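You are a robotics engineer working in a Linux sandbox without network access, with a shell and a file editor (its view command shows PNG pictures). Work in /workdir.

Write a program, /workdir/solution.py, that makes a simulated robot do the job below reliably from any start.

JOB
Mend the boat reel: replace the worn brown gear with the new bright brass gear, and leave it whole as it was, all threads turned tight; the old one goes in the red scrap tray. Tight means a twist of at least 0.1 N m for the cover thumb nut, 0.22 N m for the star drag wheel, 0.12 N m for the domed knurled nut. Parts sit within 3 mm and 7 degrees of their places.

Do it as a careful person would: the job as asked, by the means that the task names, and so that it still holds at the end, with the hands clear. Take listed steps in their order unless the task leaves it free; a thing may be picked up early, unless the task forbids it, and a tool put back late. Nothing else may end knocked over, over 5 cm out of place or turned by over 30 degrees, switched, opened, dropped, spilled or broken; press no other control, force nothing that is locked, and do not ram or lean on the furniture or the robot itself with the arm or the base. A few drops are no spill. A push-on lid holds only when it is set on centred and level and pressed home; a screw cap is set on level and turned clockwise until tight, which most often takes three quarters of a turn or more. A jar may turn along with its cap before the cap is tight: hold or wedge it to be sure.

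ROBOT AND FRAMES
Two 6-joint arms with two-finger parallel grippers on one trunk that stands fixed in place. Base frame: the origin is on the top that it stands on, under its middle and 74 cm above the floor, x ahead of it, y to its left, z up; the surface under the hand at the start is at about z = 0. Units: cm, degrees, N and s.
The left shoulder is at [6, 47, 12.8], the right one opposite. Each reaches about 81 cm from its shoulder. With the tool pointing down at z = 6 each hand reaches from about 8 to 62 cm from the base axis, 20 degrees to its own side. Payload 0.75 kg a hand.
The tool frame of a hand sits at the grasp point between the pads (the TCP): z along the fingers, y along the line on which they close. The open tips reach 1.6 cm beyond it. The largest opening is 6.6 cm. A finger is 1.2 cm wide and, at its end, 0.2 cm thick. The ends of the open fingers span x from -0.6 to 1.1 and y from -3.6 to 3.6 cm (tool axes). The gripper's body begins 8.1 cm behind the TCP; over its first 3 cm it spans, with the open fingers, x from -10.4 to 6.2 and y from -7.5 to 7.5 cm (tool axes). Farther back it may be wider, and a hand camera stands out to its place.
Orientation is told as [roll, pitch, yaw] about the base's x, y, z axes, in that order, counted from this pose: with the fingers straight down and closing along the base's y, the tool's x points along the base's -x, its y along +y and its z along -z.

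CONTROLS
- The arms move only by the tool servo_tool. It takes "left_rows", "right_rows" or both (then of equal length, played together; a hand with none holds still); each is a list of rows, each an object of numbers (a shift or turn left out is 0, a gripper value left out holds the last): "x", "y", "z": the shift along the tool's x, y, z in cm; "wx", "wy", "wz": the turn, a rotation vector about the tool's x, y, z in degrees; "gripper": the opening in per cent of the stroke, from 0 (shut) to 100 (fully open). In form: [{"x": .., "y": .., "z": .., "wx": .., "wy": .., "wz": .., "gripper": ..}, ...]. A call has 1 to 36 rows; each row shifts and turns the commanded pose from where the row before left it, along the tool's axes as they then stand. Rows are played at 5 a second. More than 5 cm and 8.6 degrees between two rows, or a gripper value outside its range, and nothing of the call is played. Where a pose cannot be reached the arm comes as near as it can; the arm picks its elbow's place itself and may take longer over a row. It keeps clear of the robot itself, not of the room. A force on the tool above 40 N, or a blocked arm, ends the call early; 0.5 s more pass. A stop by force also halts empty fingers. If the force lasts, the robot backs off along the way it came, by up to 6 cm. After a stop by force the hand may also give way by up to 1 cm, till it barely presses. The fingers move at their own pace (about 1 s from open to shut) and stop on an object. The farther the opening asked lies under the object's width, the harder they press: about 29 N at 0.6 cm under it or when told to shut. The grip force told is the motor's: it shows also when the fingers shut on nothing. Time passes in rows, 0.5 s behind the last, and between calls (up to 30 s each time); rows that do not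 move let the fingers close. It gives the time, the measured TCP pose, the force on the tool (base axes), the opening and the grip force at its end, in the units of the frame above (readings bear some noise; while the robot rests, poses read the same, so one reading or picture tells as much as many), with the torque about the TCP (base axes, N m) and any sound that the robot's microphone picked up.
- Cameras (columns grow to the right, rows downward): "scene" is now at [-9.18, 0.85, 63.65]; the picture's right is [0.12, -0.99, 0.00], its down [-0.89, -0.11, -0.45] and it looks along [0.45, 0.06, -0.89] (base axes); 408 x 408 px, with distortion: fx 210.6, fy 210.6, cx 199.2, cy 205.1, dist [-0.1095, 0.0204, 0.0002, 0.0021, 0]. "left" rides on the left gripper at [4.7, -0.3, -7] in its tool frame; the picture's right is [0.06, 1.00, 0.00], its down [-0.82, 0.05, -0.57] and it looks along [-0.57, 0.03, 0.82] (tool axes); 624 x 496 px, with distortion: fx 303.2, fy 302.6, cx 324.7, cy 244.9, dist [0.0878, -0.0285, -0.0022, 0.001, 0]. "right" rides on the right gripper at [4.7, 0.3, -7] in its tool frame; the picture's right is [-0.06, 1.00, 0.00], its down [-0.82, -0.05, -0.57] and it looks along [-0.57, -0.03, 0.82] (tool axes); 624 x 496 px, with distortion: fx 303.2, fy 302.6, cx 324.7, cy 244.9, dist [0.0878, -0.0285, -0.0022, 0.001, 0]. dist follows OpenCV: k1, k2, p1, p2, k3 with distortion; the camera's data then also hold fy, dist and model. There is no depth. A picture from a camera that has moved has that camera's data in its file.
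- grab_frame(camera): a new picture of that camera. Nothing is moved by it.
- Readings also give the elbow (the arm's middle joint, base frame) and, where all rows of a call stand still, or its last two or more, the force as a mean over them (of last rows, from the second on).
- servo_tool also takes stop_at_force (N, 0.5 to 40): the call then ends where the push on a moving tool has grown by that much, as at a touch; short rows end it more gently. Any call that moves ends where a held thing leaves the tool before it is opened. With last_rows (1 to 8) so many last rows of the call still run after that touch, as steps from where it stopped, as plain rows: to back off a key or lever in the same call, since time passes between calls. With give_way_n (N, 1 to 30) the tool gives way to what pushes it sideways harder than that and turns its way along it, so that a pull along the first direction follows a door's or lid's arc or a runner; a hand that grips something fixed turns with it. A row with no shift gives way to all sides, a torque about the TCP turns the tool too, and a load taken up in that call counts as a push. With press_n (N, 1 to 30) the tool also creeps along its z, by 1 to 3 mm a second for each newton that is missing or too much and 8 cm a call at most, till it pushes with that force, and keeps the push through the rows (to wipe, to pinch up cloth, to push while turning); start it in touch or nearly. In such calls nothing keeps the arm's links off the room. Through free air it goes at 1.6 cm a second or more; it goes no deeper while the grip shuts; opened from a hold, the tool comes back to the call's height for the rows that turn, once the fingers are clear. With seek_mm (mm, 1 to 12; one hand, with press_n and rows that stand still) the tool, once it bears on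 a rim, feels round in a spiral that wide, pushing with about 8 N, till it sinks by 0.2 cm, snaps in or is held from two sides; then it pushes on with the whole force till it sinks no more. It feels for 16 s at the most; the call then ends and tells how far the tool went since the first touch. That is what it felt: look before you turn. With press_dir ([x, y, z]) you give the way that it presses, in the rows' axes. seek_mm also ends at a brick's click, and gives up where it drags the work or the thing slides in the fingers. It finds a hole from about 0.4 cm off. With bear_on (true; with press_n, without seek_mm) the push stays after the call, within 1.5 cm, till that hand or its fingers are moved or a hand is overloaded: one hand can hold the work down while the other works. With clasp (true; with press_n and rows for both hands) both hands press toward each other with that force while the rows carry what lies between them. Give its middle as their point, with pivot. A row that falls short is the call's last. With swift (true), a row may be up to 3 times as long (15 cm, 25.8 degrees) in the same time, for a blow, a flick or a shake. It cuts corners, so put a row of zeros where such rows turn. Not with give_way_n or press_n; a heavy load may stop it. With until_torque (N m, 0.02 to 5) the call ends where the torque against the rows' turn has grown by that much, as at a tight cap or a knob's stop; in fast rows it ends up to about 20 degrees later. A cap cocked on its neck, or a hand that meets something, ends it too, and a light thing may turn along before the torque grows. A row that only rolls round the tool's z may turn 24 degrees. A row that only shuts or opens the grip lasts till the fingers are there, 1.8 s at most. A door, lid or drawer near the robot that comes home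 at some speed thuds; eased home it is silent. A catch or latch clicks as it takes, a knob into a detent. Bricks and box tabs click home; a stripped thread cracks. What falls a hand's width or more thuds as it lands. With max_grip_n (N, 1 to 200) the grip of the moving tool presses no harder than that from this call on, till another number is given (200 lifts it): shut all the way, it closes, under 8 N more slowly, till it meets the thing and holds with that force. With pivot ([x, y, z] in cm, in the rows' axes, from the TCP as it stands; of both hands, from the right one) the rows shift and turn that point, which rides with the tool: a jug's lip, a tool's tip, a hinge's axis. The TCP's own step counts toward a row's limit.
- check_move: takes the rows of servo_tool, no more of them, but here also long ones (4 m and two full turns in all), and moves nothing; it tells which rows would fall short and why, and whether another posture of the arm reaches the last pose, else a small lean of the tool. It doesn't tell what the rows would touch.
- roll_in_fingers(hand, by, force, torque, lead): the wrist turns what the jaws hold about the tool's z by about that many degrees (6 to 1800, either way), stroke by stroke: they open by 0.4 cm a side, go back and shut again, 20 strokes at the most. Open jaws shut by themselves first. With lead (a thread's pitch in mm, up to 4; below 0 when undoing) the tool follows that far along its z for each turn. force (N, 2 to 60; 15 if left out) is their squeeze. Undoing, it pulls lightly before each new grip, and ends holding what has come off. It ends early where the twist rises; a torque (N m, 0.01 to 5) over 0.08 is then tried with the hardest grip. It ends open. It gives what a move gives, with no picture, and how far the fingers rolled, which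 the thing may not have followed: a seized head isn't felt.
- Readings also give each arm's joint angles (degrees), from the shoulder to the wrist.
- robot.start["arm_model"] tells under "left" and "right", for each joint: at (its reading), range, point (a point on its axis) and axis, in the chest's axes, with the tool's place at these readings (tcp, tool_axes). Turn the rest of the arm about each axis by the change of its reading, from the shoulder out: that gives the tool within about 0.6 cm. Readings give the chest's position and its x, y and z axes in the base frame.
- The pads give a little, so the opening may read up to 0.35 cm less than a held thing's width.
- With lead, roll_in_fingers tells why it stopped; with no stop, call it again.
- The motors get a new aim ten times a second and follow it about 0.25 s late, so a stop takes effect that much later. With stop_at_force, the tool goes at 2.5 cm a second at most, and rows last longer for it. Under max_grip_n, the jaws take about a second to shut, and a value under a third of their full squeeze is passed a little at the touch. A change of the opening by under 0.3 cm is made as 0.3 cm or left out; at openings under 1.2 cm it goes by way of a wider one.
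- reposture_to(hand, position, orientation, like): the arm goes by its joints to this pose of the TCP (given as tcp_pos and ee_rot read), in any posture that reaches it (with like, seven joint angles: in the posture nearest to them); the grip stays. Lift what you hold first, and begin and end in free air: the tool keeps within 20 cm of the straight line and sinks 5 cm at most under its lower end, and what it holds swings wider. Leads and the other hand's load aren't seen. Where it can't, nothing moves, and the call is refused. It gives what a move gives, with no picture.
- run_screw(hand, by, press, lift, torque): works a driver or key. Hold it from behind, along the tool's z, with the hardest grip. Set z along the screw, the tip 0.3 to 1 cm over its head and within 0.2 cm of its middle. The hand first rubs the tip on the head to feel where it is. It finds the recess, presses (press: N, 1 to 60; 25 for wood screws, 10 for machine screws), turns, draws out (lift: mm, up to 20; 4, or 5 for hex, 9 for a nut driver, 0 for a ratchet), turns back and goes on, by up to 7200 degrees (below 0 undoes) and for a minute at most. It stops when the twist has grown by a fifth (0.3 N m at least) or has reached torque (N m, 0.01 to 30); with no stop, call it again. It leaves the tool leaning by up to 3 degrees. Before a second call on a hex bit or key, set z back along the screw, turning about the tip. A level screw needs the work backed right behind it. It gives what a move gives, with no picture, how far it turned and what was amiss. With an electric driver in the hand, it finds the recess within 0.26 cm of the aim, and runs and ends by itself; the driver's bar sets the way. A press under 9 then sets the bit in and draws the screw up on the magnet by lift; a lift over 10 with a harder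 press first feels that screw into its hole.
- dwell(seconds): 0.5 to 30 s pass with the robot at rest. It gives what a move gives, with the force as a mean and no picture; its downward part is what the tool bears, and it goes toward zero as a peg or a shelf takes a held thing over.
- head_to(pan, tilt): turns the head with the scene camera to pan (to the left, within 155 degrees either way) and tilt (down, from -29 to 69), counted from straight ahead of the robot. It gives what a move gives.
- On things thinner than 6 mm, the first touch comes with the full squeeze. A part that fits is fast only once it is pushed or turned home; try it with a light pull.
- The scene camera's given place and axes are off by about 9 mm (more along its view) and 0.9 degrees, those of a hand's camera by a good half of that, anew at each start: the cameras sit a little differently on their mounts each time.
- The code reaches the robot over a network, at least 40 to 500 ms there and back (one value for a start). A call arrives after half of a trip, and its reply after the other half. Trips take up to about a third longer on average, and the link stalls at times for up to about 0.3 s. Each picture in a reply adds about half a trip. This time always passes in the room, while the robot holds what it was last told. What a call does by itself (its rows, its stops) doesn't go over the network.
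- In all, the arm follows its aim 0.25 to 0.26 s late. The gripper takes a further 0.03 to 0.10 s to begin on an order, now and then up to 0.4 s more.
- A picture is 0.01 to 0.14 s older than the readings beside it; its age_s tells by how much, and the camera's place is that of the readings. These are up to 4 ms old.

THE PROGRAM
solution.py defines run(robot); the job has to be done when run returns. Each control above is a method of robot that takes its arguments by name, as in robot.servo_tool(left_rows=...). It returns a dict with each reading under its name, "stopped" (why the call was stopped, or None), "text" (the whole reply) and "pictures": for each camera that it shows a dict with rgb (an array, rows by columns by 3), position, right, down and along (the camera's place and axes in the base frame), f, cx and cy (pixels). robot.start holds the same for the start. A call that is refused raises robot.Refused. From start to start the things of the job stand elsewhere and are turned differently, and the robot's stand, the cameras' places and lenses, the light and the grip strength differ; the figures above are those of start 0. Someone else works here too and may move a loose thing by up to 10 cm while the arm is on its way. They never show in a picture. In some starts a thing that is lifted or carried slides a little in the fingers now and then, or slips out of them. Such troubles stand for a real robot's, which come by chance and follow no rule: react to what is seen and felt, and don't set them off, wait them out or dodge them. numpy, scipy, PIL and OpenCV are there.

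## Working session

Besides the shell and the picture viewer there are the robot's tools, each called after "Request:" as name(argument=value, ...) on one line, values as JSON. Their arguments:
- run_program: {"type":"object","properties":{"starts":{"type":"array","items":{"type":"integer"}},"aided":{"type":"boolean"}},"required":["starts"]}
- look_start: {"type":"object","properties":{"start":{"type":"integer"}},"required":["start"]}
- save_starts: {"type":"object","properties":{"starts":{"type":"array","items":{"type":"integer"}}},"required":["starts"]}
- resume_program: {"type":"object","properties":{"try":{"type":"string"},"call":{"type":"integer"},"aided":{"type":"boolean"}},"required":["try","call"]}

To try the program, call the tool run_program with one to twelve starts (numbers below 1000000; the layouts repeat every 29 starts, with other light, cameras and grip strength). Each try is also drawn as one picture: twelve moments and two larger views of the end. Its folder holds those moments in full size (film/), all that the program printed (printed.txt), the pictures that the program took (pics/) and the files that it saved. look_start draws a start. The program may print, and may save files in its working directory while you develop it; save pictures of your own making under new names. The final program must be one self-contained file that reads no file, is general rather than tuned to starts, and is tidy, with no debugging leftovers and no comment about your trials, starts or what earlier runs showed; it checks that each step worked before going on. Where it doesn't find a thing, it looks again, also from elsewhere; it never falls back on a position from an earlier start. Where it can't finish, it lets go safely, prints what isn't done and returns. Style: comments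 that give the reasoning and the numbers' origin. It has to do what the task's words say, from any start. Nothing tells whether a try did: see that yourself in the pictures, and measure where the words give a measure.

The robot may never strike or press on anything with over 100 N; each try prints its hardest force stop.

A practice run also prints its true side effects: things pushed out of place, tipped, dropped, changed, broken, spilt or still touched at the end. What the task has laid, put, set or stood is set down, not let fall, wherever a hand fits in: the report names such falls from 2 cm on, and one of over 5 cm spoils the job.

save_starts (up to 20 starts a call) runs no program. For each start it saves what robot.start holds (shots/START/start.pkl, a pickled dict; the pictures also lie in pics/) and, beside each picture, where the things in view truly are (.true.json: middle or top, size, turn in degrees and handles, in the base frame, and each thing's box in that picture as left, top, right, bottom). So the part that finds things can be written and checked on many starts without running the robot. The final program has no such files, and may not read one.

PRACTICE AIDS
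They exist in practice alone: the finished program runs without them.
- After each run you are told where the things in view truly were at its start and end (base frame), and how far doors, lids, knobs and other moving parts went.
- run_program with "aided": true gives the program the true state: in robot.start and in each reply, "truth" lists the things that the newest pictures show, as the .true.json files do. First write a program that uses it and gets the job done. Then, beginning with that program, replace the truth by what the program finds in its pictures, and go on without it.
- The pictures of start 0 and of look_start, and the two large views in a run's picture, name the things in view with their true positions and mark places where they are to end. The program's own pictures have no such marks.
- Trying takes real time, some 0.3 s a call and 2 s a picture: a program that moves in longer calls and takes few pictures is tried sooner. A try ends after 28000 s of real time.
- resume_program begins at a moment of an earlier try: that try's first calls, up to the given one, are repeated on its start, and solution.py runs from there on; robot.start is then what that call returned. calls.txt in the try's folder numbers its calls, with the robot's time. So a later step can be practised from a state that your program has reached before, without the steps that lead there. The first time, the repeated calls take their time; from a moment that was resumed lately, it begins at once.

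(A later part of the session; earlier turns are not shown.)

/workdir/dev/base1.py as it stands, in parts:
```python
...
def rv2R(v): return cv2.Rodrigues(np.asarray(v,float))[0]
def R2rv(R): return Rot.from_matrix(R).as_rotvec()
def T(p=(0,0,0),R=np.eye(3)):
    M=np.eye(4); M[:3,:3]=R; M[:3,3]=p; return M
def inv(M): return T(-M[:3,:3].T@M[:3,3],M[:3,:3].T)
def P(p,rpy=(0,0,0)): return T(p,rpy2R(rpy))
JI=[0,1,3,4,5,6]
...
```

View /workdir/m.png

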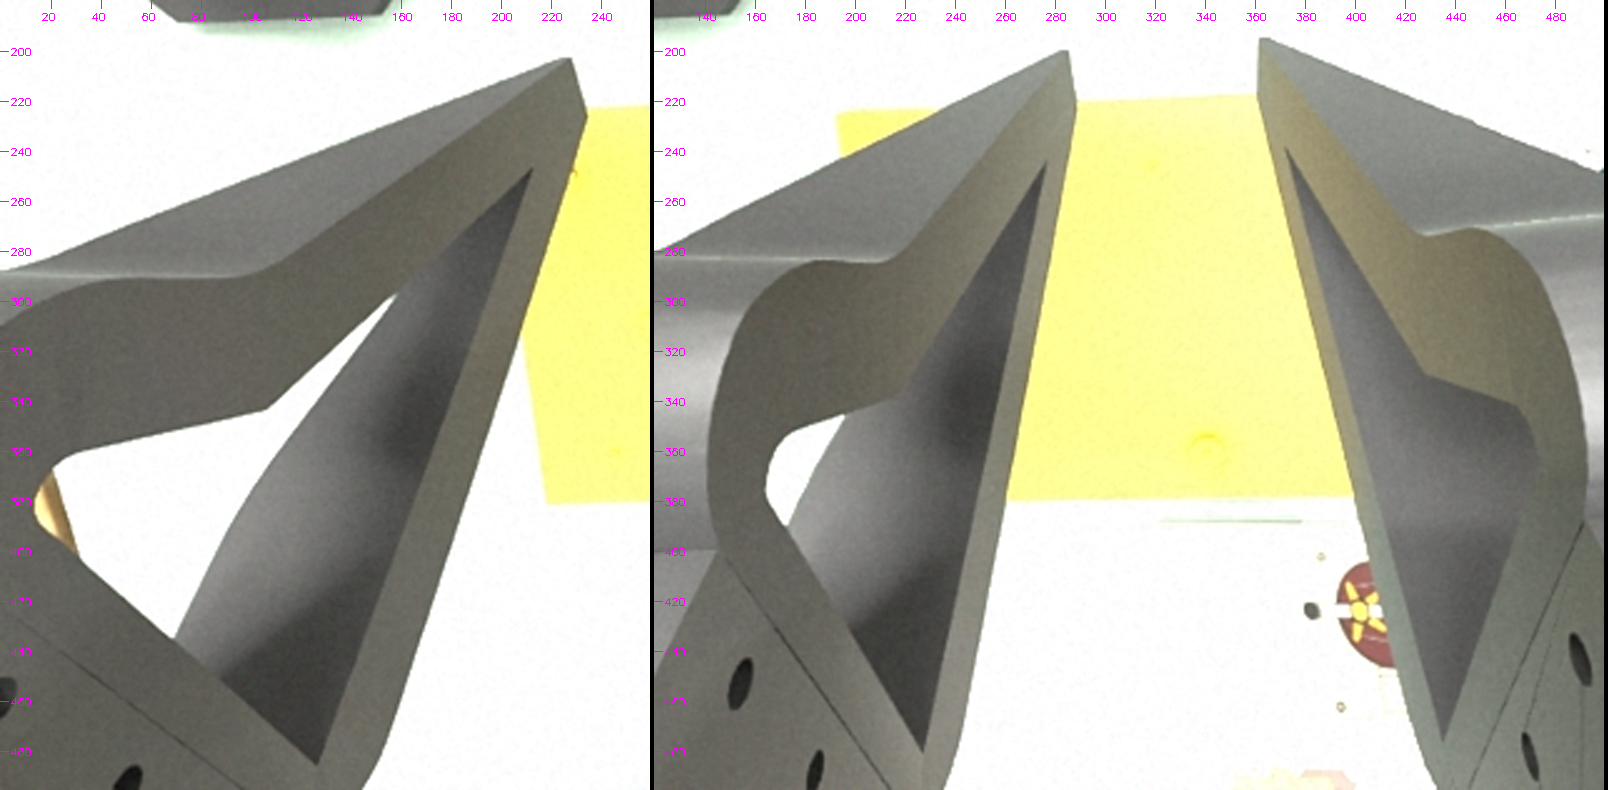

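View /workdir/m2.png

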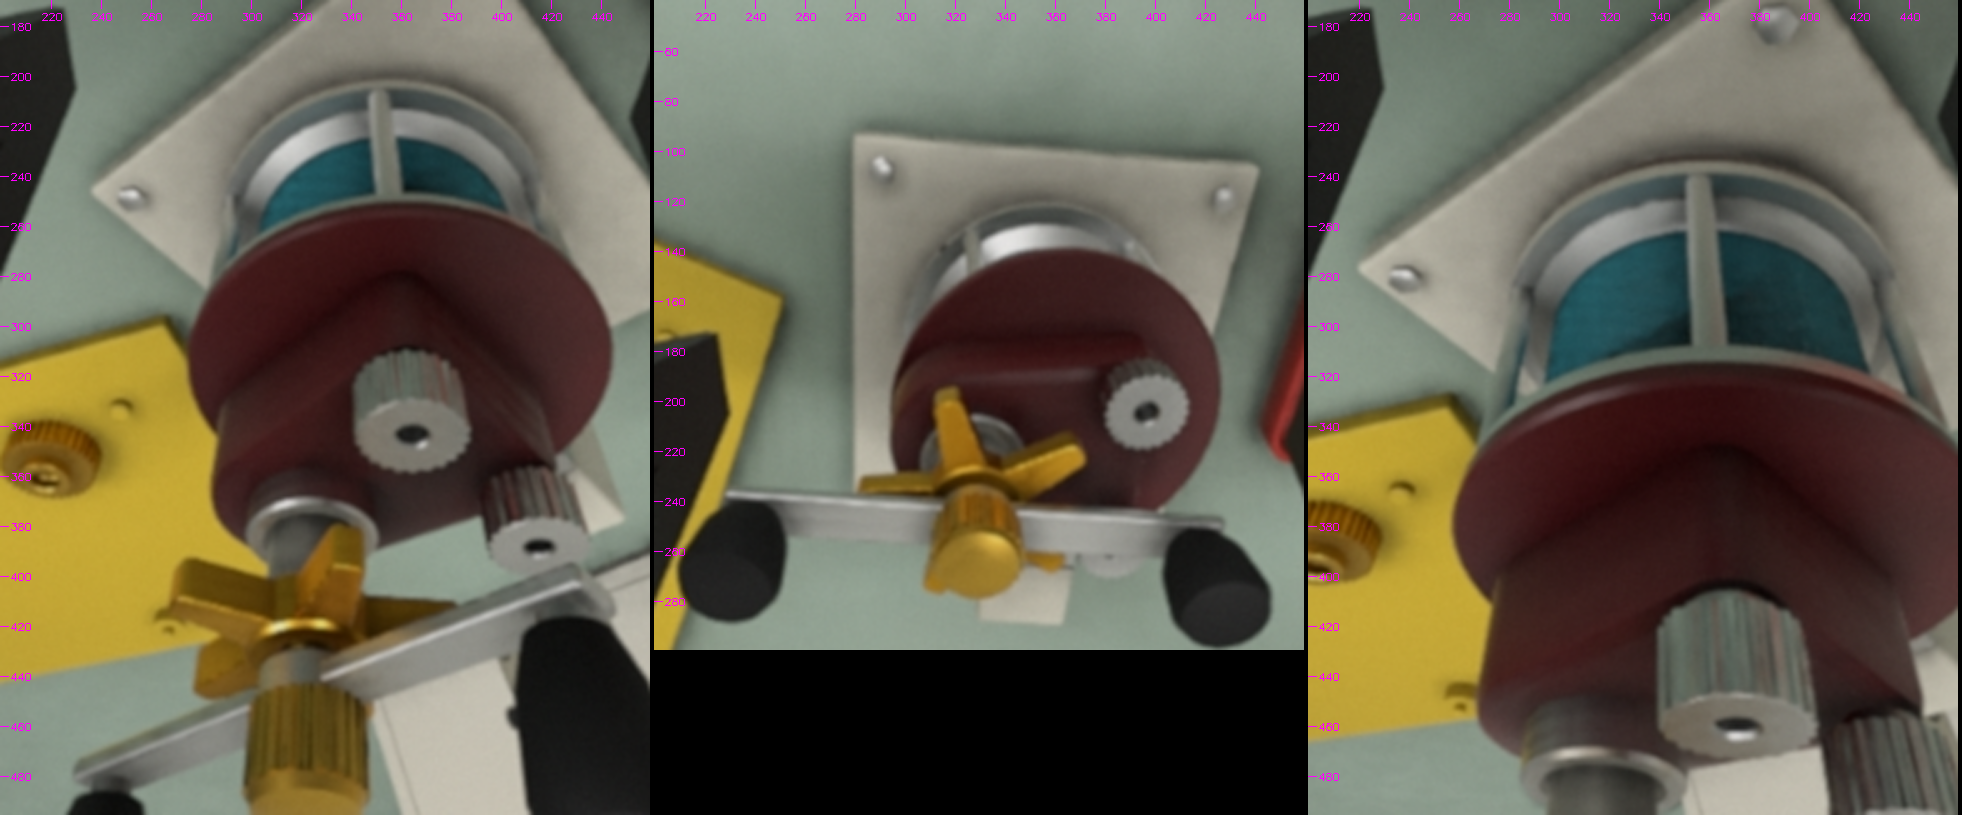

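```bash
cd /workdir; cat > dev/vis0.py <<'E'
import sys; sys.path.insert(0,'/workdir/dev')
from base1 import *
import glob
class View:
    def __init__(s,p):
        s.p=p; s.rgb=p['rgb']; s.f=np.array([p['f'],p['fy']]); s.c=np.array([p['cx'],p['cy']]); s.d=np.array(p['dist'],float)
        R=np.c_[p['right'],p['down'],p['along']]; U,_,V=np.linalg.svd(R); s.told=T(p['position'],U@V)
        s.img=cv2.GaussianBlur(s.rgb.astype(np.float32),(0,0),0.7)
    def proj(s,X):
        z=np.maximum(X[...,2],0.3); x=np.clip(X[...,0]/z,-1.3,1.3); y=np.clip(X[...,1]/z,-1.1,1.1); r=x*x+y*y; k1,k2,p1,p2,_=s.d
        g=1+r*(k1+k2*r)
        return np.stack([x*g+2*p1*x*y+p2*(r+2*x*x),y*g+p1*(r+2*y*y)+2*p2*x*y],-1)*s.f+s.c
    def ray(s,uv):
        uv=np.array(uv,float); X=np.concatenate([(uv-s.c)/s.f,np.ones(uv.shape[:-1]+(1,))],-1)
        for _ in range(12): X[...,:2]+=(uv-s.proj(X))/s.f
        return X
    def profile(s,uv,n,r):
        k=np.arange(-r-1.5,r+1.51,.5); t=n[:,::-1]*[1,-1]; acc=0
        for o in(-1,0,1):
            m=(uv[:,None]+o*t[:,None]+k[None,:,None]*n[:,None]).astype(np.float32)
            acc=acc+cv2.remap(s.img,m[...,0],m[...,1],cv2.INTER_LINEAR,borderMode=cv2.BORDER_REPLICATE)/3
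        return k[2:-2],(acc[:,4:]-acc[:,:-4])/2
def load(f):
    d=pickle.load(open(f+'.pkl','rb')); d['rgb']=cv2.imread(f+'.png')[:,:,::-1]; v=View(d); h=d['hand']; r=d['read']
    v.h=h; v.tool=P(r[h+'_tcp_pos'],r[h+'_ee_rot']); v.q=np.radians(r[h+'_joint angles'])[JI]; v.w=r[h+'_gripper_width']; v.name=f
    return v
def ap(M,X): return X@M[:3,:3].T+M[:3,3]
def X6(v): return T(v[:3],rv2R(v[3:]))
def log6(M): return np.r_[M[:3,3],R2rv(M[:3,:3])]
def d6(M): return np.r_[M[:3,3],np.degrees(R2rv(M[:3,:3]))]
NOM={'left':X6(np.r_[4.73,-.25,-7,np.radians([-28.03,-26.5,83.63])]),'right':X6(np.r_[4.77,.18,-6.9,np.radians([-26.86,-28.55,90.2])])}
E
python3 -c "
import sys; sys.path.insert(0,'dev')
from vis0 import *
from scipy.optimize import least_squares
v=load('runs/008_start2/right_g6.6')
O=np.array([[(228,203),(285,199.5),(362,194.5)],[(234.5,226),(288.5,222),(361,217.5)],[(212.5,246),(276.5,243),(372,238)],[(106,343),(216,338),(428,330)],[(127,486),(227,480.5),(435,476.5)],[(100,290),(213,284),(427,274)]])
def res(x):
    C=T(x[:3])@NOM['right']@X6(np.r_[0,0,0,x[3:6]]); Pn=x[6:].reshape(-1,3); r=[]
    for k,(s,w) in enumerate([(-1,6.6),(-1,2.64),(1,2.64)]):
        r.append((v.proj(ap(inv(C),(Pn+[0,w/2,0])*[1,s,1]))-O[:,k]).ravel())
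    return np.concatenate(r+[x[3:6]*100,[100*(Pn[0,0]+Pn[1,0]),100*(Pn[0,2]+Pn[1,2]-3.2)]])
o=least_squares(res,np.zeros(24)); print(o.cost,o.x[:3],np.degrees(o.x[3:6])); print(o.x[6:].reshape(-1,3))
x=o.x; C=T(x[:3])@NOM['right']@X6(np.r_[0,0,0,x[3:6]])
def plane(a,b,s,w):
    n=np.cross(C[:3,:3]@v.ray(a),C[:3,:3]@v.ray(b)); c=C[:3,3]*[1,s,1]-[0,w/2,0]; n=n*[1,s,1]; return n,n@c
def line(p1,p2,zs):
    for z in zs: print(np.linalg.solve(np.array([p1[0],p2[0],[0,0,1]]),[p1[1],p2[1],z]))
line(plane((225,203),(20,283),-1,6.6),plane((366,194.5),(496,247),1,2.64),[1.6,-3])
line(plane((234.5,226),(157,468),-1,6.6),plane((361,217.5),(420,460),1,2.64),[1.6,-4])
"
```

```text
3.128741939085059 [ 0.37  0.16 -1.03] [-0.   -0.04  0.04]
[[ 0.45  0.01  1.62]
 [-0.45 -0.01  1.58]
 [-0.1   0.15 -0.23]
 [ 0.64  0.59 -4.31]
 [-2.11  0.7  -5.53]
 [ 1.5   0.6  -3.81]]
[0.31 0.47 1.6 ]
[ 1.21  2.56 -3.  ]
[-0.5   0.01  1.6 ]
[-2.51  0.54 -4.  ]
```

```bash
cd /workdir; cat > dev/fing.py <<'E'
from vis0 import *
from scipy.optimize import least_squares
FP=np.array([.42,.1,1.3,2.3, -.45,0,-2.5,.55, 0.,1.6])
def fpts(fp,w):
    L=[((fp[0],fp[1],1.6),(fp[2],fp[3],-3),np.linspace(.06,.8,16)),((.45,fp[8],fp[9]),(-.45,fp[8],fp[9]),np.linspace(.2,.8,5)),((fp[4],fp[5],1.6),(fp[6],fp[7],-4),np.linspace(.05,.85,20))]
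    X=[];D=[]
    for k,(a,b,t) in enumerate(L):
        a,b=np.array(a),np.array(b); X.append(a+t[:,None]*(b-a)); D.append(np.tile((b-a)/np.linalg.norm(b-a)*(-1 if k==0 else 1),(len(t),1)))
    X=np.vstack(X)+[0,w/2,0]; D=np.vstack(D); m=np.array([1,-1,1])
    return np.vstack([X*m,X]),np.vstack([D*m,-D])
def norm2(v,M,X,D):
    uv=v.proj(ap(M,X)); t=v.proj(ap(M,X+.01*D))-uv; t/=np.linalg.norm(t,axis=1)[:,None]+1e-12
    return uv,t[:,::-1]*[1,-1]
def coarse(views,h):
    g=np.arange(-1.8,1.81,.2); G=np.stack(np.meshgrid(g,g,g),-1).reshape(-1,3); C=NOM[h]
    for G,off in((G,9),(G/5,3)):
        sc=0
        for v,w in views:
            X,D=fpts(FP,w); M=inv(C); _,n=norm2(v,M,X,D); uv=v.proj(ap(M,X)[None]-(G@M[:3,:3].T)[:,None])
            L=np.log(cv2.GaussianBlur(v.img.max(2),(0,0),off/2.5)+20)
            S=lambda p:cv2.remap(L,p[...,0].astype(np.float32),p[...,1].astype(np.float32),1,borderMode=cv2.BORDER_REPLICATE)
            sc=sc+(S(uv+off*n)-S(uv-off*n)).sum(1)
        C=T(G[sc.argmax()])@C
    return C
def match(v,C,fp,w,r):
    X,D=fpts(fp,w); uv,n=norm2(v,inv(C),X,D); k,g=v.profile(uv,n,r); g=g.mean(2)
    i=np.clip(g.argmax(1),1,len(k)-2); j=np.arange(len(i)); a,b,c=g[j,i-1],g[j,i],g[j,i+1]
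    d=k[i]+.25*np.clip((a-c)/(a-2*b+c-1e-6),-1,1)
    ok=(b>5)&(uv>6).all(1)&(uv<[618,490]).all(1)
    return uv+d[:,None]*n,n,ok
def calib(views,h,fp):
    C=coarse(views,h)
    for r in(8,4,2):
        ms=[match(v,C,fp,w,r) for v,w in views]
        f=lambda x:np.concatenate([(((v.proj(ap(inv(C@X6(x)),fpts(fp,w)[0]))-m[0])*m[1]).sum(1))[m[2]] for (v,w),m in zip(views,ms)])
        o=least_squares(f,np.zeros(6),loss='cauchy',f_scale=r/4); C=C@X6(o.x)
    return C,ms,np.median(np.abs(o.fun))
if __name__=='__main__':
    sets=[(s,h,[(load(f'runs/008_start{s}/{h}_g{g}'),g) for g in[6.6,5.28,3.96,2.64,1.32]]) for s in(2,3,4,6) for h in('left','right')]
    print([v.w for v,_ in sets[0][2]])
    fp=FP.copy()
    for it in range(3):
        R=[calib(vs,h,fp) for s,h,vs in sets]
        def f(x):
            r=[]
            for i,((s,h,vs),(C,ms,_)) in enumerate(zip(sets,R)):
                C=C@X6(x[15+6*i:21+6*i])
                r+=[(((v.proj(ap(inv(C),fpts(x[:10],w+x[10+k])[0]))-m[0])*m[1]).sum(1))[m[2]] for k,((v,w),m) in enumerate(zip(vs,ms))]
                r.append(log6(inv(NOM[h])@C)*[.3,.3,.3,50,50,50])
            return np.concatenate(r+[[30*(x[9]-1.6),30*(x[4]+.45),30*x[11],30*x[13]]])
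        o=least_squares(f,np.r_[fp,np.zeros(5+6*len(sets))],loss='soft_l1',f_scale=.4,max_nfev=20); fp=o.x[:10]
        print(list(np.round(o.x[:15],3).tolist()),np.median(np.abs(o.fun)))
    for i,((s,h,vs),(C,ms,e)) in enumerate(zip(sets,R)): print(s,h,d6(inv(NOM[h])@C@X6(o.x[15+6*i:21+6*i])),e)
E
time python3 dev/fing.py
```

```text
[6.6, 5.31, 3.99, 2.61, 1.29]
[0.499, 0.131, 1.421, 2.164, -0.45, -0.055, -2.498, 0.517, -0.048, 1.6, -0.048, 0.001, 0.048, -0.001, 0.045] 0.11308679359476526
[0.508, 0.126, 1.427, 2.159, -0.45, -0.056, -2.494, 0.516, -0.053, 1.6, -0.05, -0.001, 0.049, 0.001, 0.049] 0.11000708083757625
[0.508, 0.126, 1.428, 2.159, -0.45, -0.055, -2.493, 0.516, -0.053, 1.6, -0.05, -0.001, 0.049, 0.001, 0.049] 0.11043369177951343
2 left [-0.18  0.24 -0.85  0.06  0.52  0.45] 0.2760175498908487
2 right [ 0.17  0.19 -0.81 -0.   -0.2   0.15] 0.40066024535490974
3 left [ 0.08  0.11 -0.45 -0.11  0.49 -0.47] 0.3095646468803689
3 right [-0.25  0.34 -0.2  -0.31  0.26 -0.13] 0.3035504239021336
4 left [-0.18  0.07  0.57  0.32  0.37 -0.13] 0.3350946477542005
4 right [ 0.17  0.49  0.34  0.13 -0.66 -0.06] 0.28339912764352215
6 left [-0.53  0.27  1.16 -0.02 -0.01  0.01] 0.3788965133361385
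6 right [ 0.36  0.14  0.6  -0.18 -0.33  0.32] 0.31722983254035375
real	0m23.044s
user	0m25.700s
sys	0m0.811s
```

```bash
cd /workdir; python3 -c "
import sys; sys.path.insert(0,'dev')
from vis0 import *
rows=[]
for f in ['runs/008_start3/v02','runs/008_start4/v03','runs/008_start6/v09','runs/008_start2/v02']:
    v=load(f); I=v.img[:280,150:500]; R,G,B=I.transpose(2,0,1)
    g=lambda a,lo,hi:np.repeat(np.clip((a-lo)/(hi-lo)*255,0,255)[...,None],3,2)
    rows.append(np.hstack([I[...,::-1],g((R-G)/(R+G+20),-.1,.3),g((R-G)/(R+G+20),-.08,.06),g((G-B)/(G+B+20),-.1,.5),g(np.log(G+20),3.3,5.6)]))
cv2.imwrite('m.png',np.vstack(rows))
"
```

```text
[ WARN:0@0.321] global loadsave.cpp:1063 imwrite_ Unsupported depth image for selected encoder is fallbacked to CV_8U.
```

View /workdir/m.png

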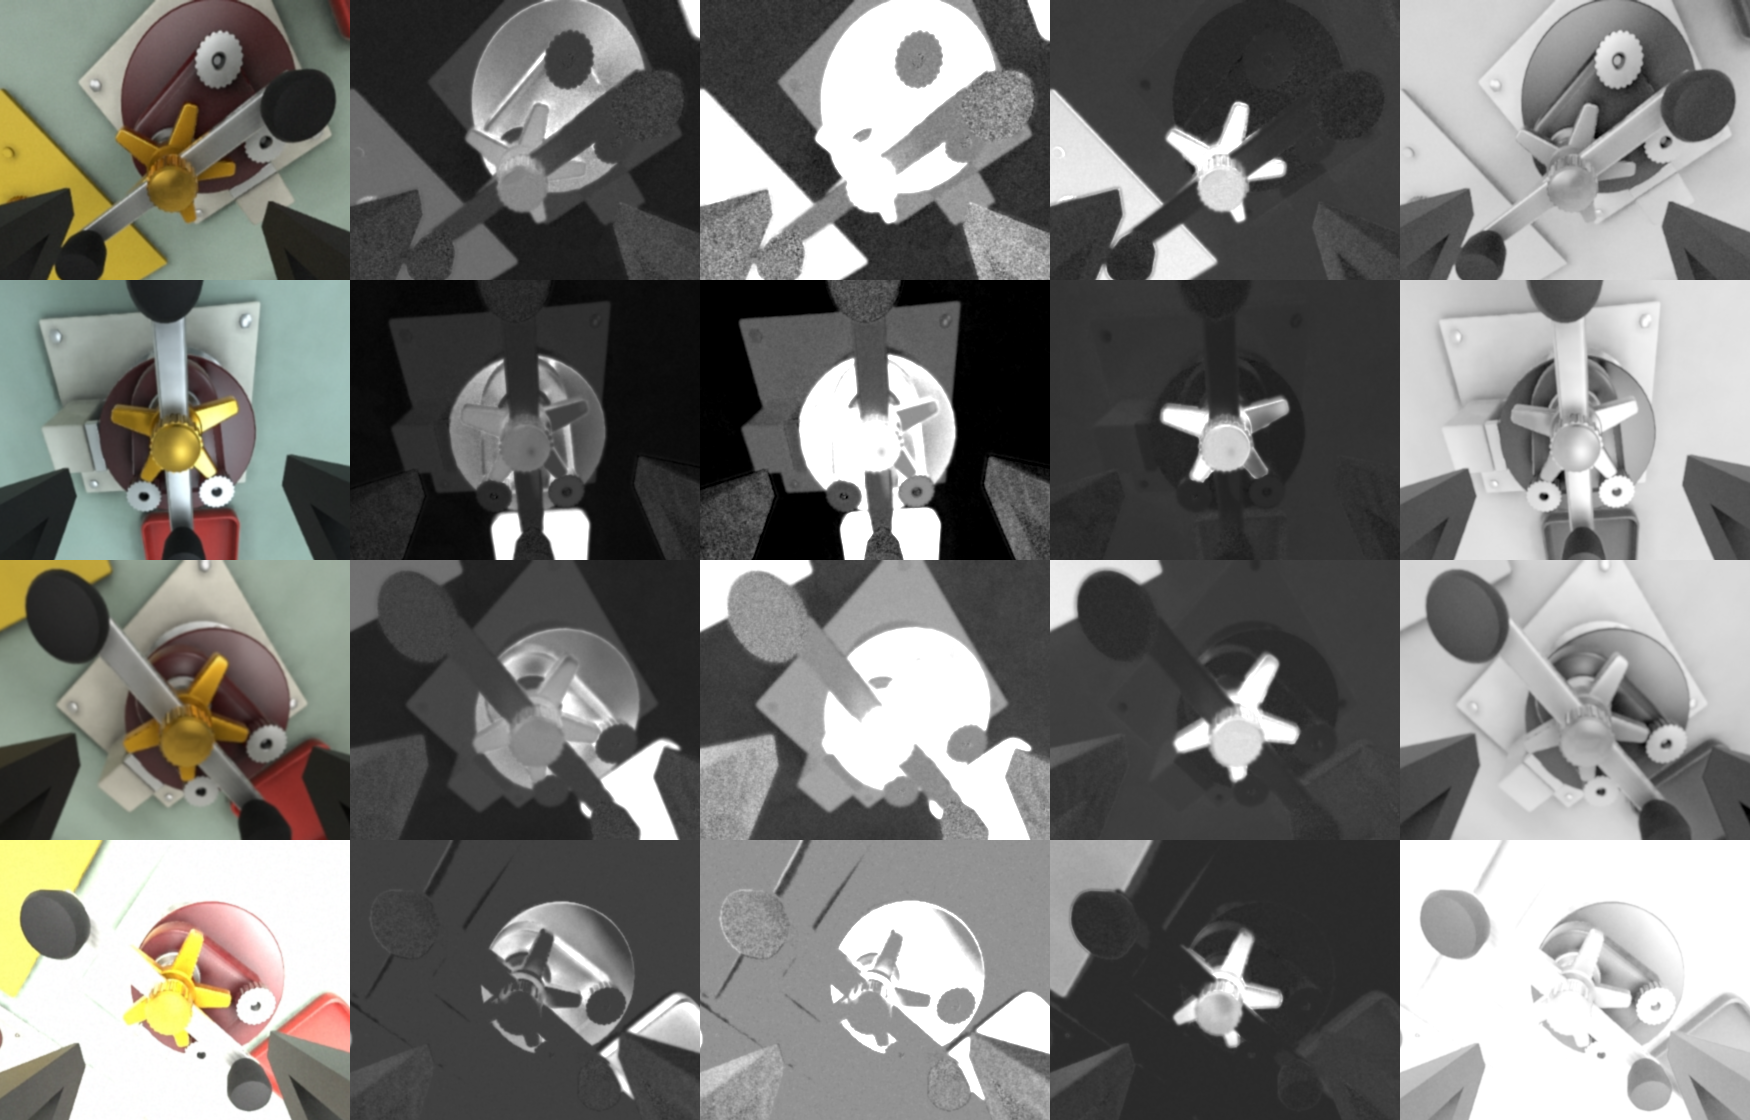

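```bash
cd /workdir; sed -i 's/^FP=np.array.*/FP=np.array([0.508, 0.126, 1.428, 2.159, -0.45, -0.055, -2.493, 0.516, -0.053, 1.6])/' dev/fing.py; cat > dev/edge0.py <<'E'
from vis0 import *
import fing
from scipy.optimize import least_squares
def circ(r,c=(0,0),n=32):
    a=np.arange(n)*2*np.pi/n; return np.c_[np.cos(a),np.sin(a)]*r/np.cos(np.pi/n)**.5+c
def rect(x0,x1,y0,y1): return np.array([[x0,y0],[x1,y0],[x1,y1],[x0,y1]],float)
def unit(v): return v/(np.linalg.norm(v,axis=-1,keepdims=True)+1e-12)
class Solid:
    "use: letters b,t,s = silhouettes of bottom, top, side; B,T,S creases too"
    def __init__(s,lo,z0,hi,z1,mat,use='bts',per=1,nv=3,hole=None):
        hi=lo if hi is None else hi; n=len(lo); s.mat=mat
        a=np.c_[lo,np.full(n,z0)]; b=np.c_[hi,np.full(n,z1)]; a2=np.roll(a,-1,0); b2=np.roll(b,-1,0)
        N=unit(np.cross(a2-a+b2-b,b-a)); up=np.tile([0,0,1.],(n,1))
        s.N=np.vstack([N,[0,0,1],[0,0,-1]]); s.D=np.r_[(N*a).sum(1),z1,-z0]
        E=[np.zeros((0,13))]
        for key,p,q,n1,n2,m in(('b',a,a2,N,-up,per),('t',b,b2,N,up,per),('s',a,b,N,np.roll(N,1,0),nv)):
            if key in use.lower():
                for t in(np.arange(m)+.5)/m: E.append(np.c_[p+t*(q-p),unit(q-p),n1,n2,np.full(n,key.upper() in use)])
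        if hole is not None:
            p=np.c_[hole,np.full(len(hole),z1)]; q=np.roll(p,-1,0); u=up[:1].repeat(len(p),0)
            E.append(np.c_[(p+q)/2,unit(q-p),u,u,np.ones(len(p))])
        s.E=np.vstack(E)
    def moved(s,M):
        o=object.__new__(Solid); o.mat=s.mat; R=M[:3,:3]; o.N=s.N@R.T; o.D=s.D+o.N@M[:3,3]
        o.E=s.E.copy(); o.E[:,:12]=(s.E[:,:12].reshape(-1,3)@R.T).reshape(-1,12); o.E[:,:3]+=M[:3,3]; return o
    def hit(s,c,d,shrink):
        den=d@s.N.T; num=s.D-shrink-s.N@c; t=num/np.where(np.abs(den)<1e-9,1e-9,den)
        t0=np.where(den<0,t,-1e9).max(1); t1=np.where(den>=0,t,1e9).min(1)
        return np.where((t0<t1)&(t1>0),t0,np.inf)
def fingers(w):
    out=[]
    for sg in(1,-1):
        f=lambda x0,x1,y0,y1:rect(x0,x1,*sorted([sg*(w/2+y0),sg*(w/2+y1)]))
        out+=[Solid(f(-2.7,1.7,.42,2.7),-4,f(-.55,.6,-.14,.25),1.7,'finger',''),Solid(f(-3.2,2.6,.45,4),-6.6,f(-2.7,2.3,.45,4),-3.9,'finger','')]
    return out
def samples(v,M,solids,others=()):
    "M: object in camera; returns index mask, out-normal"
    E=np.vstack([s.E for s in solids]); mats=np.concatenate([[s.mat]*len(s.E) for s in solids]); c=inv(M)[:3,3]
    d=E[:,:3]-c; f1=(E[:,6:9]*d).sum(1)<0; f2=(E[:,9:12]*d).sum(1)<0; sil=f1!=f2
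    Xc=ap(M,E[:,:3]); uv=v.proj(Xc); H,W=v.rgb.shape[:2]
    idx=np.flatnonzero((sil|(f1&(E[:,12]>0)))&(uv>3).all(1)&(uv<[W-4,H-4]).all(1)&(Xc[:,2]>1))
    d=d[idx]; out=unit(np.cross(d,E[idx,3:6])); out*=np.sign((out*(E[idx,6:9]+E[idx,9:12])).sum(1))[:,None]
    al=list(solids)+list(others); dist=np.linalg.norm(d,axis=1)
    free=np.min([s.hit(c,d,.02) for s in al],0)>1
    t=np.array([s.hit(c,d+out*dist[:,None]*2.5/300,0) for s in al]); behind=np.where(np.isfinite(t.min(0)),np.array([s.mat for s in al])[t.argmin(0)],'table')
    keep=free&(~sil[idx]|(behind!=mats[idx]))
    return idx[keep],out[keep],mats[idx][keep],behind[keep]
def features(v):
    if not hasattr(v,'done'):
        R,G,B=v.img.transpose(2,0,1); v.img=np.dstack([np.sqrt(G+10)*2.5,(R-G)*.6,(G-B)*.25,(R-G)/(R+G+20)*200]); v.done=1
def matchE(v,M,X,out,mats,r):
    uv=v.proj(ap(M,X)); c=inv(M)[:3,3]; t=unit(v.proj(ap(M,X+.01*unit(np.cross(X-c,out))))-uv); n=t[:,::-1]*[1,-1]
    k,g=v.profile(uv,n,r)
    m=np.where((mats=='plate')[:,None],np.clip(-g[...,3],0,None),np.linalg.norm(g[...,:3],axis=2))
    pk=np.zeros_like(m); pk[:,1:-1]=(m[:,1:-1]>=m[:,:-2])&(m[:,1:-1]>m[:,2:])
    sc=pk*np.minimum(m,6)*np.exp(-.5*(k/(.7*r))**2); i=np.clip(sc.argmax(1),1,len(k)-2); j=np.arange(len(i)); a,b,c=m[j,i-1],m[j,i],m[j,i+1]
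    d=k[i]+.25*np.clip((a-c)/(a-2*b+c-1e-6),-1,1)
    return uv+d[:,None]*n,n,np.clip((b*pk[j,i]-.6)/1.,0,1)
def shift_search(v,M,X,out,R):
    uv=v.proj(ap(M,X)); c=inv(M)[:3,3]; t=unit(v.proj(ap(M,X+.01*unit(np.cross(X-c,out))))-uv)
    if not hasattr(v,'maps'):
        I=cv2.GaussianBlur(v.img[...,:3],(0,0),1.); gy,gx=np.gradient(I,axis=(0,1)); v.maps=[]
        for a in np.arange(8)*np.pi/8:
            al=np.linalg.norm(gx*np.cos(a)+gy*np.sin(a),axis=2); ac=np.linalg.norm(-gx*np.sin(a)+gy*np.cos(a),axis=2)
            v.maps.append(cv2.GaussianBlur(cv2.dilate(np.clip((ac-2*al)/1.5,0,1).astype(np.float32),np.ones((3,3))),(0,0),1.5))
    b=np.round(np.arctan2(t[:,1],t[:,0])/(np.pi/8)).astype(int)%8; S=np.zeros((2*R+1,2*R+1)); mp=[np.pad(m,R) for m in v.maps]
    for (x,y),k in zip(np.round(uv).astype(int),b): S+=mp[k][y:y+2*R+1,x:x+2*R+1]
    y,x=np.unravel_index(S.argmax(),S.shape); m=uv.mean(0); a,b=unit(v.ray(m)),unit(v.ray(m+[x-R,y-R]))
    return T(R=rv2R(np.cross(a,b)))@M,S.max()/len(uv)
def fit(v,M,solids,camsolids,sig=(3,3,3,.1,.1,.1),R=40,radii=(8,6,4,3,2,2)):
    features(v); E=np.vstack([s.E for s in solids])
    if R:
        idx,out,mats,_=samples(v,M,solids,[s.moved(inv(M)) for s in camsolids]); M,_=shift_search(v,M,E[idx,:3],out,R)
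    M0=M
    for r in radii:
        idx,out,mats,_=samples(v,M,solids,[s.moved(inv(M)) for s in camsolids]); X=E[idx,:3]
        tg,n,w=matchE(v,M,X,out,mats,r)
        for _ in range(4):
            uv=v.proj(ap(M,X)); e=((uv-tg)*n).sum(1)
            J=np.stack([((v.proj(ap(M@X6(d*1e-4),X))-uv)*n).sum(1)*1e4 for d in np.eye(6)],1)
            W=w/(1+(e/(.3*r))**2)**2; Pi=np.diag(1/np.array(sig)**2); H=J.T@(W[:,None]*J)+Pi
            M=M@X6(-np.linalg.solve(H,J.T@(W*e)+Pi@log6(inv(M0)@M)))
    return M,dict(idx=idx,tg=tg,n=n,w=w,e=e,q=np.mean((w>.3)&(np.abs(e)<1)),H=H,mats=mats)
def draw(v,M,solids,info,box=None,sc=2):
    E=np.vstack([s.E for s in solids]); uv=v.proj(ap(M,E[info['idx'],:3]))
    im=cv2.resize(v.rgb[...,::-1],None,fx=sc,fy=sc,interpolation=cv2.INTER_CUBIC)
    for p,w,e in zip(uv,info['w'],info['e']): cv2.circle(im,tuple(np.round((p+.5)*sc-.5).astype(int).tolist()),1,(0,255,0) if w>.3 and abs(e)<1 else (255,0,255),-1)
    c=np.round(uv.mean(0)*sc).astype(int); b=box or 300; im=np.pad(im,((b,b),(b,b),(0,0)))[c[1]:c[1]+2*b,c[0]:c[0]+2*b].copy()
    cv2.putText(im,f"{v.name[-12:]} {info['q']:.2f}",(4,2*b-6),0,.5,(0,255,255),1); return im
def grid(ims,cols):
    ims=ims+[ims[0]*0]*(-len(ims)%cols); return np.vstack([np.hstack(ims[i:i+cols]) for i in range(0,len(ims),cols)])
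def handeye(run,h):
    return fing.calib([(load(f'{run}/{h}_g{g}'),g+o) for g,o in zip([6.6,5.28,3.96,2.64,1.32],[-.05,0,.05,0,.05])],h,fing.FP)[0]
def Rz(a): return rv2R([0,0,np.radians(a)])
E
cat > dev/reel0.py <<'E'
from edge0 import *
PR=dict(x0=-6.3,x1=8.,y0=-4.,y1=8.3,zp=.8,dy=2.2,dr=4.7,dz0=8.0,dz1=8.4,nr=1.0,dor=1.05,doz=15.8,bw=.55,bl=5.8,bz0=14.0,bz1=14.3,ky=5.1,kr=1.05,kr1=.85,kz=16.4,kr0=.75,kz0=14.8,sw0=.5,sw1=.27,sl=2.85,sz0=12.9,sz1=13.6,fx0=5.2,fx1=8,fw=1.6,fz=7,nx=2.1,ny=4.1,nz=12.,nh=.33)
def model(p):
    g=type('o',(),p); S=[]
    S+=[Solid(rect(g.x0,g.x1,g.y0,g.y1),0,None,g.zp,'plate','bt',per=20),Solid(circ(g.dr,(0,g.dy),64),g.dz0,None,g.dz1,'maroon','bt'),Solid(circ(g.dr-.1,(0,g.dy),16),1,None,g.dz0,'steel',''),
        Solid(rect(g.fx0,g.fx1,g.dy-g.fw,g.dy+g.fw),g.zp,None,g.fz,'plate','ts',per=6,nv=6)]
    S+=[Solid(np.array([[-2.3,0],[-1.6,-1.7],[0,-2.3],[1.6,-1.7],[2.3,0],[2.9,4.9],[-2.9,4.9]]),8.4,None,10.6,'maroon','')]
    for sg in(1,-1):
        S+=[Solid(circ(g.nr,(sg*g.nx,g.ny)),10.6,None,g.nz,'steel','bts',hole=circ(g.nh,(sg*g.nx,g.ny),10))]
        S+=[Solid(circ(g.kr0,(0,sg*g.ky)),g.kz0,circ(g.kr,(0,sg*g.ky)),g.kz,'black','bts'),Solid(circ(g.kr,(0,sg*g.ky)),g.kz,circ(g.kr1,(0,sg*g.ky)),17.2,'black','ts')]
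    S+=[Solid(circ(g.dor),14.5,None,g.doz,'gold','bts'),Solid(rect(-g.bw,g.bw,-g.bl,g.bl),g.bz0,None,g.bz1,'steel','bt',per=24)]
    for k in range(5): S.append(Solid(np.array([[0.7,-g.sw0],[g.sl,-g.sw1],[g.sl,g.sw1],[0.7,g.sw0]]),g.sz0,None,g.sz1,'gold','bt',per=6).moved(T(R=Rz(72*k-90))))
    return S
if __name__=='__main__':
    run='runs/008_start3'; C=handeye(run,'left'); ims=[]; S=model(PR)
    for k in(0,3,5,10,11,16):
        v=load(f'{run}/v{k:02d}'); M=inv(v.tool@C)@T([22,-.3,0])
        M,info=fit(v,M,S,[s.moved(inv(C)) for s in fingers(v.w)]); ims.append(draw(v,M,S,info))
        print(k,d6(inv(v.tool)@T([22,-.3,0])@inv(M)@inv(C)),info['q'])
    cv2.imwrite('m.png',grid(ims,3))
E
time python3 dev/reel0.py
```

```text
0 [ 0.49  0.05 -0.21  0.55  1.41 -2.57] 0.5795724465558195
3 [ 0.56 -0.17 -0.23  1.48 -0.79 -2.82] 0.5228571428571429
5 [ 0.35 -0.08 -0.08  0.28 -1.79 -2.92] 0.5253164556962026
10 [ 0.37  0.08 -0.29 -1.16  0.56 -2.93] 0.5041551246537396
11 [ 0.43 -0.13 -0.14 -0.98  1.79 -3.06] 0.5224274406332454
16 [ 0.65 -0.24  0.02  1.45 -1.69 -3.25] 0.5645933014354066
real	0m2.420s
user	0m2.470s
sys	0m0.141s
```

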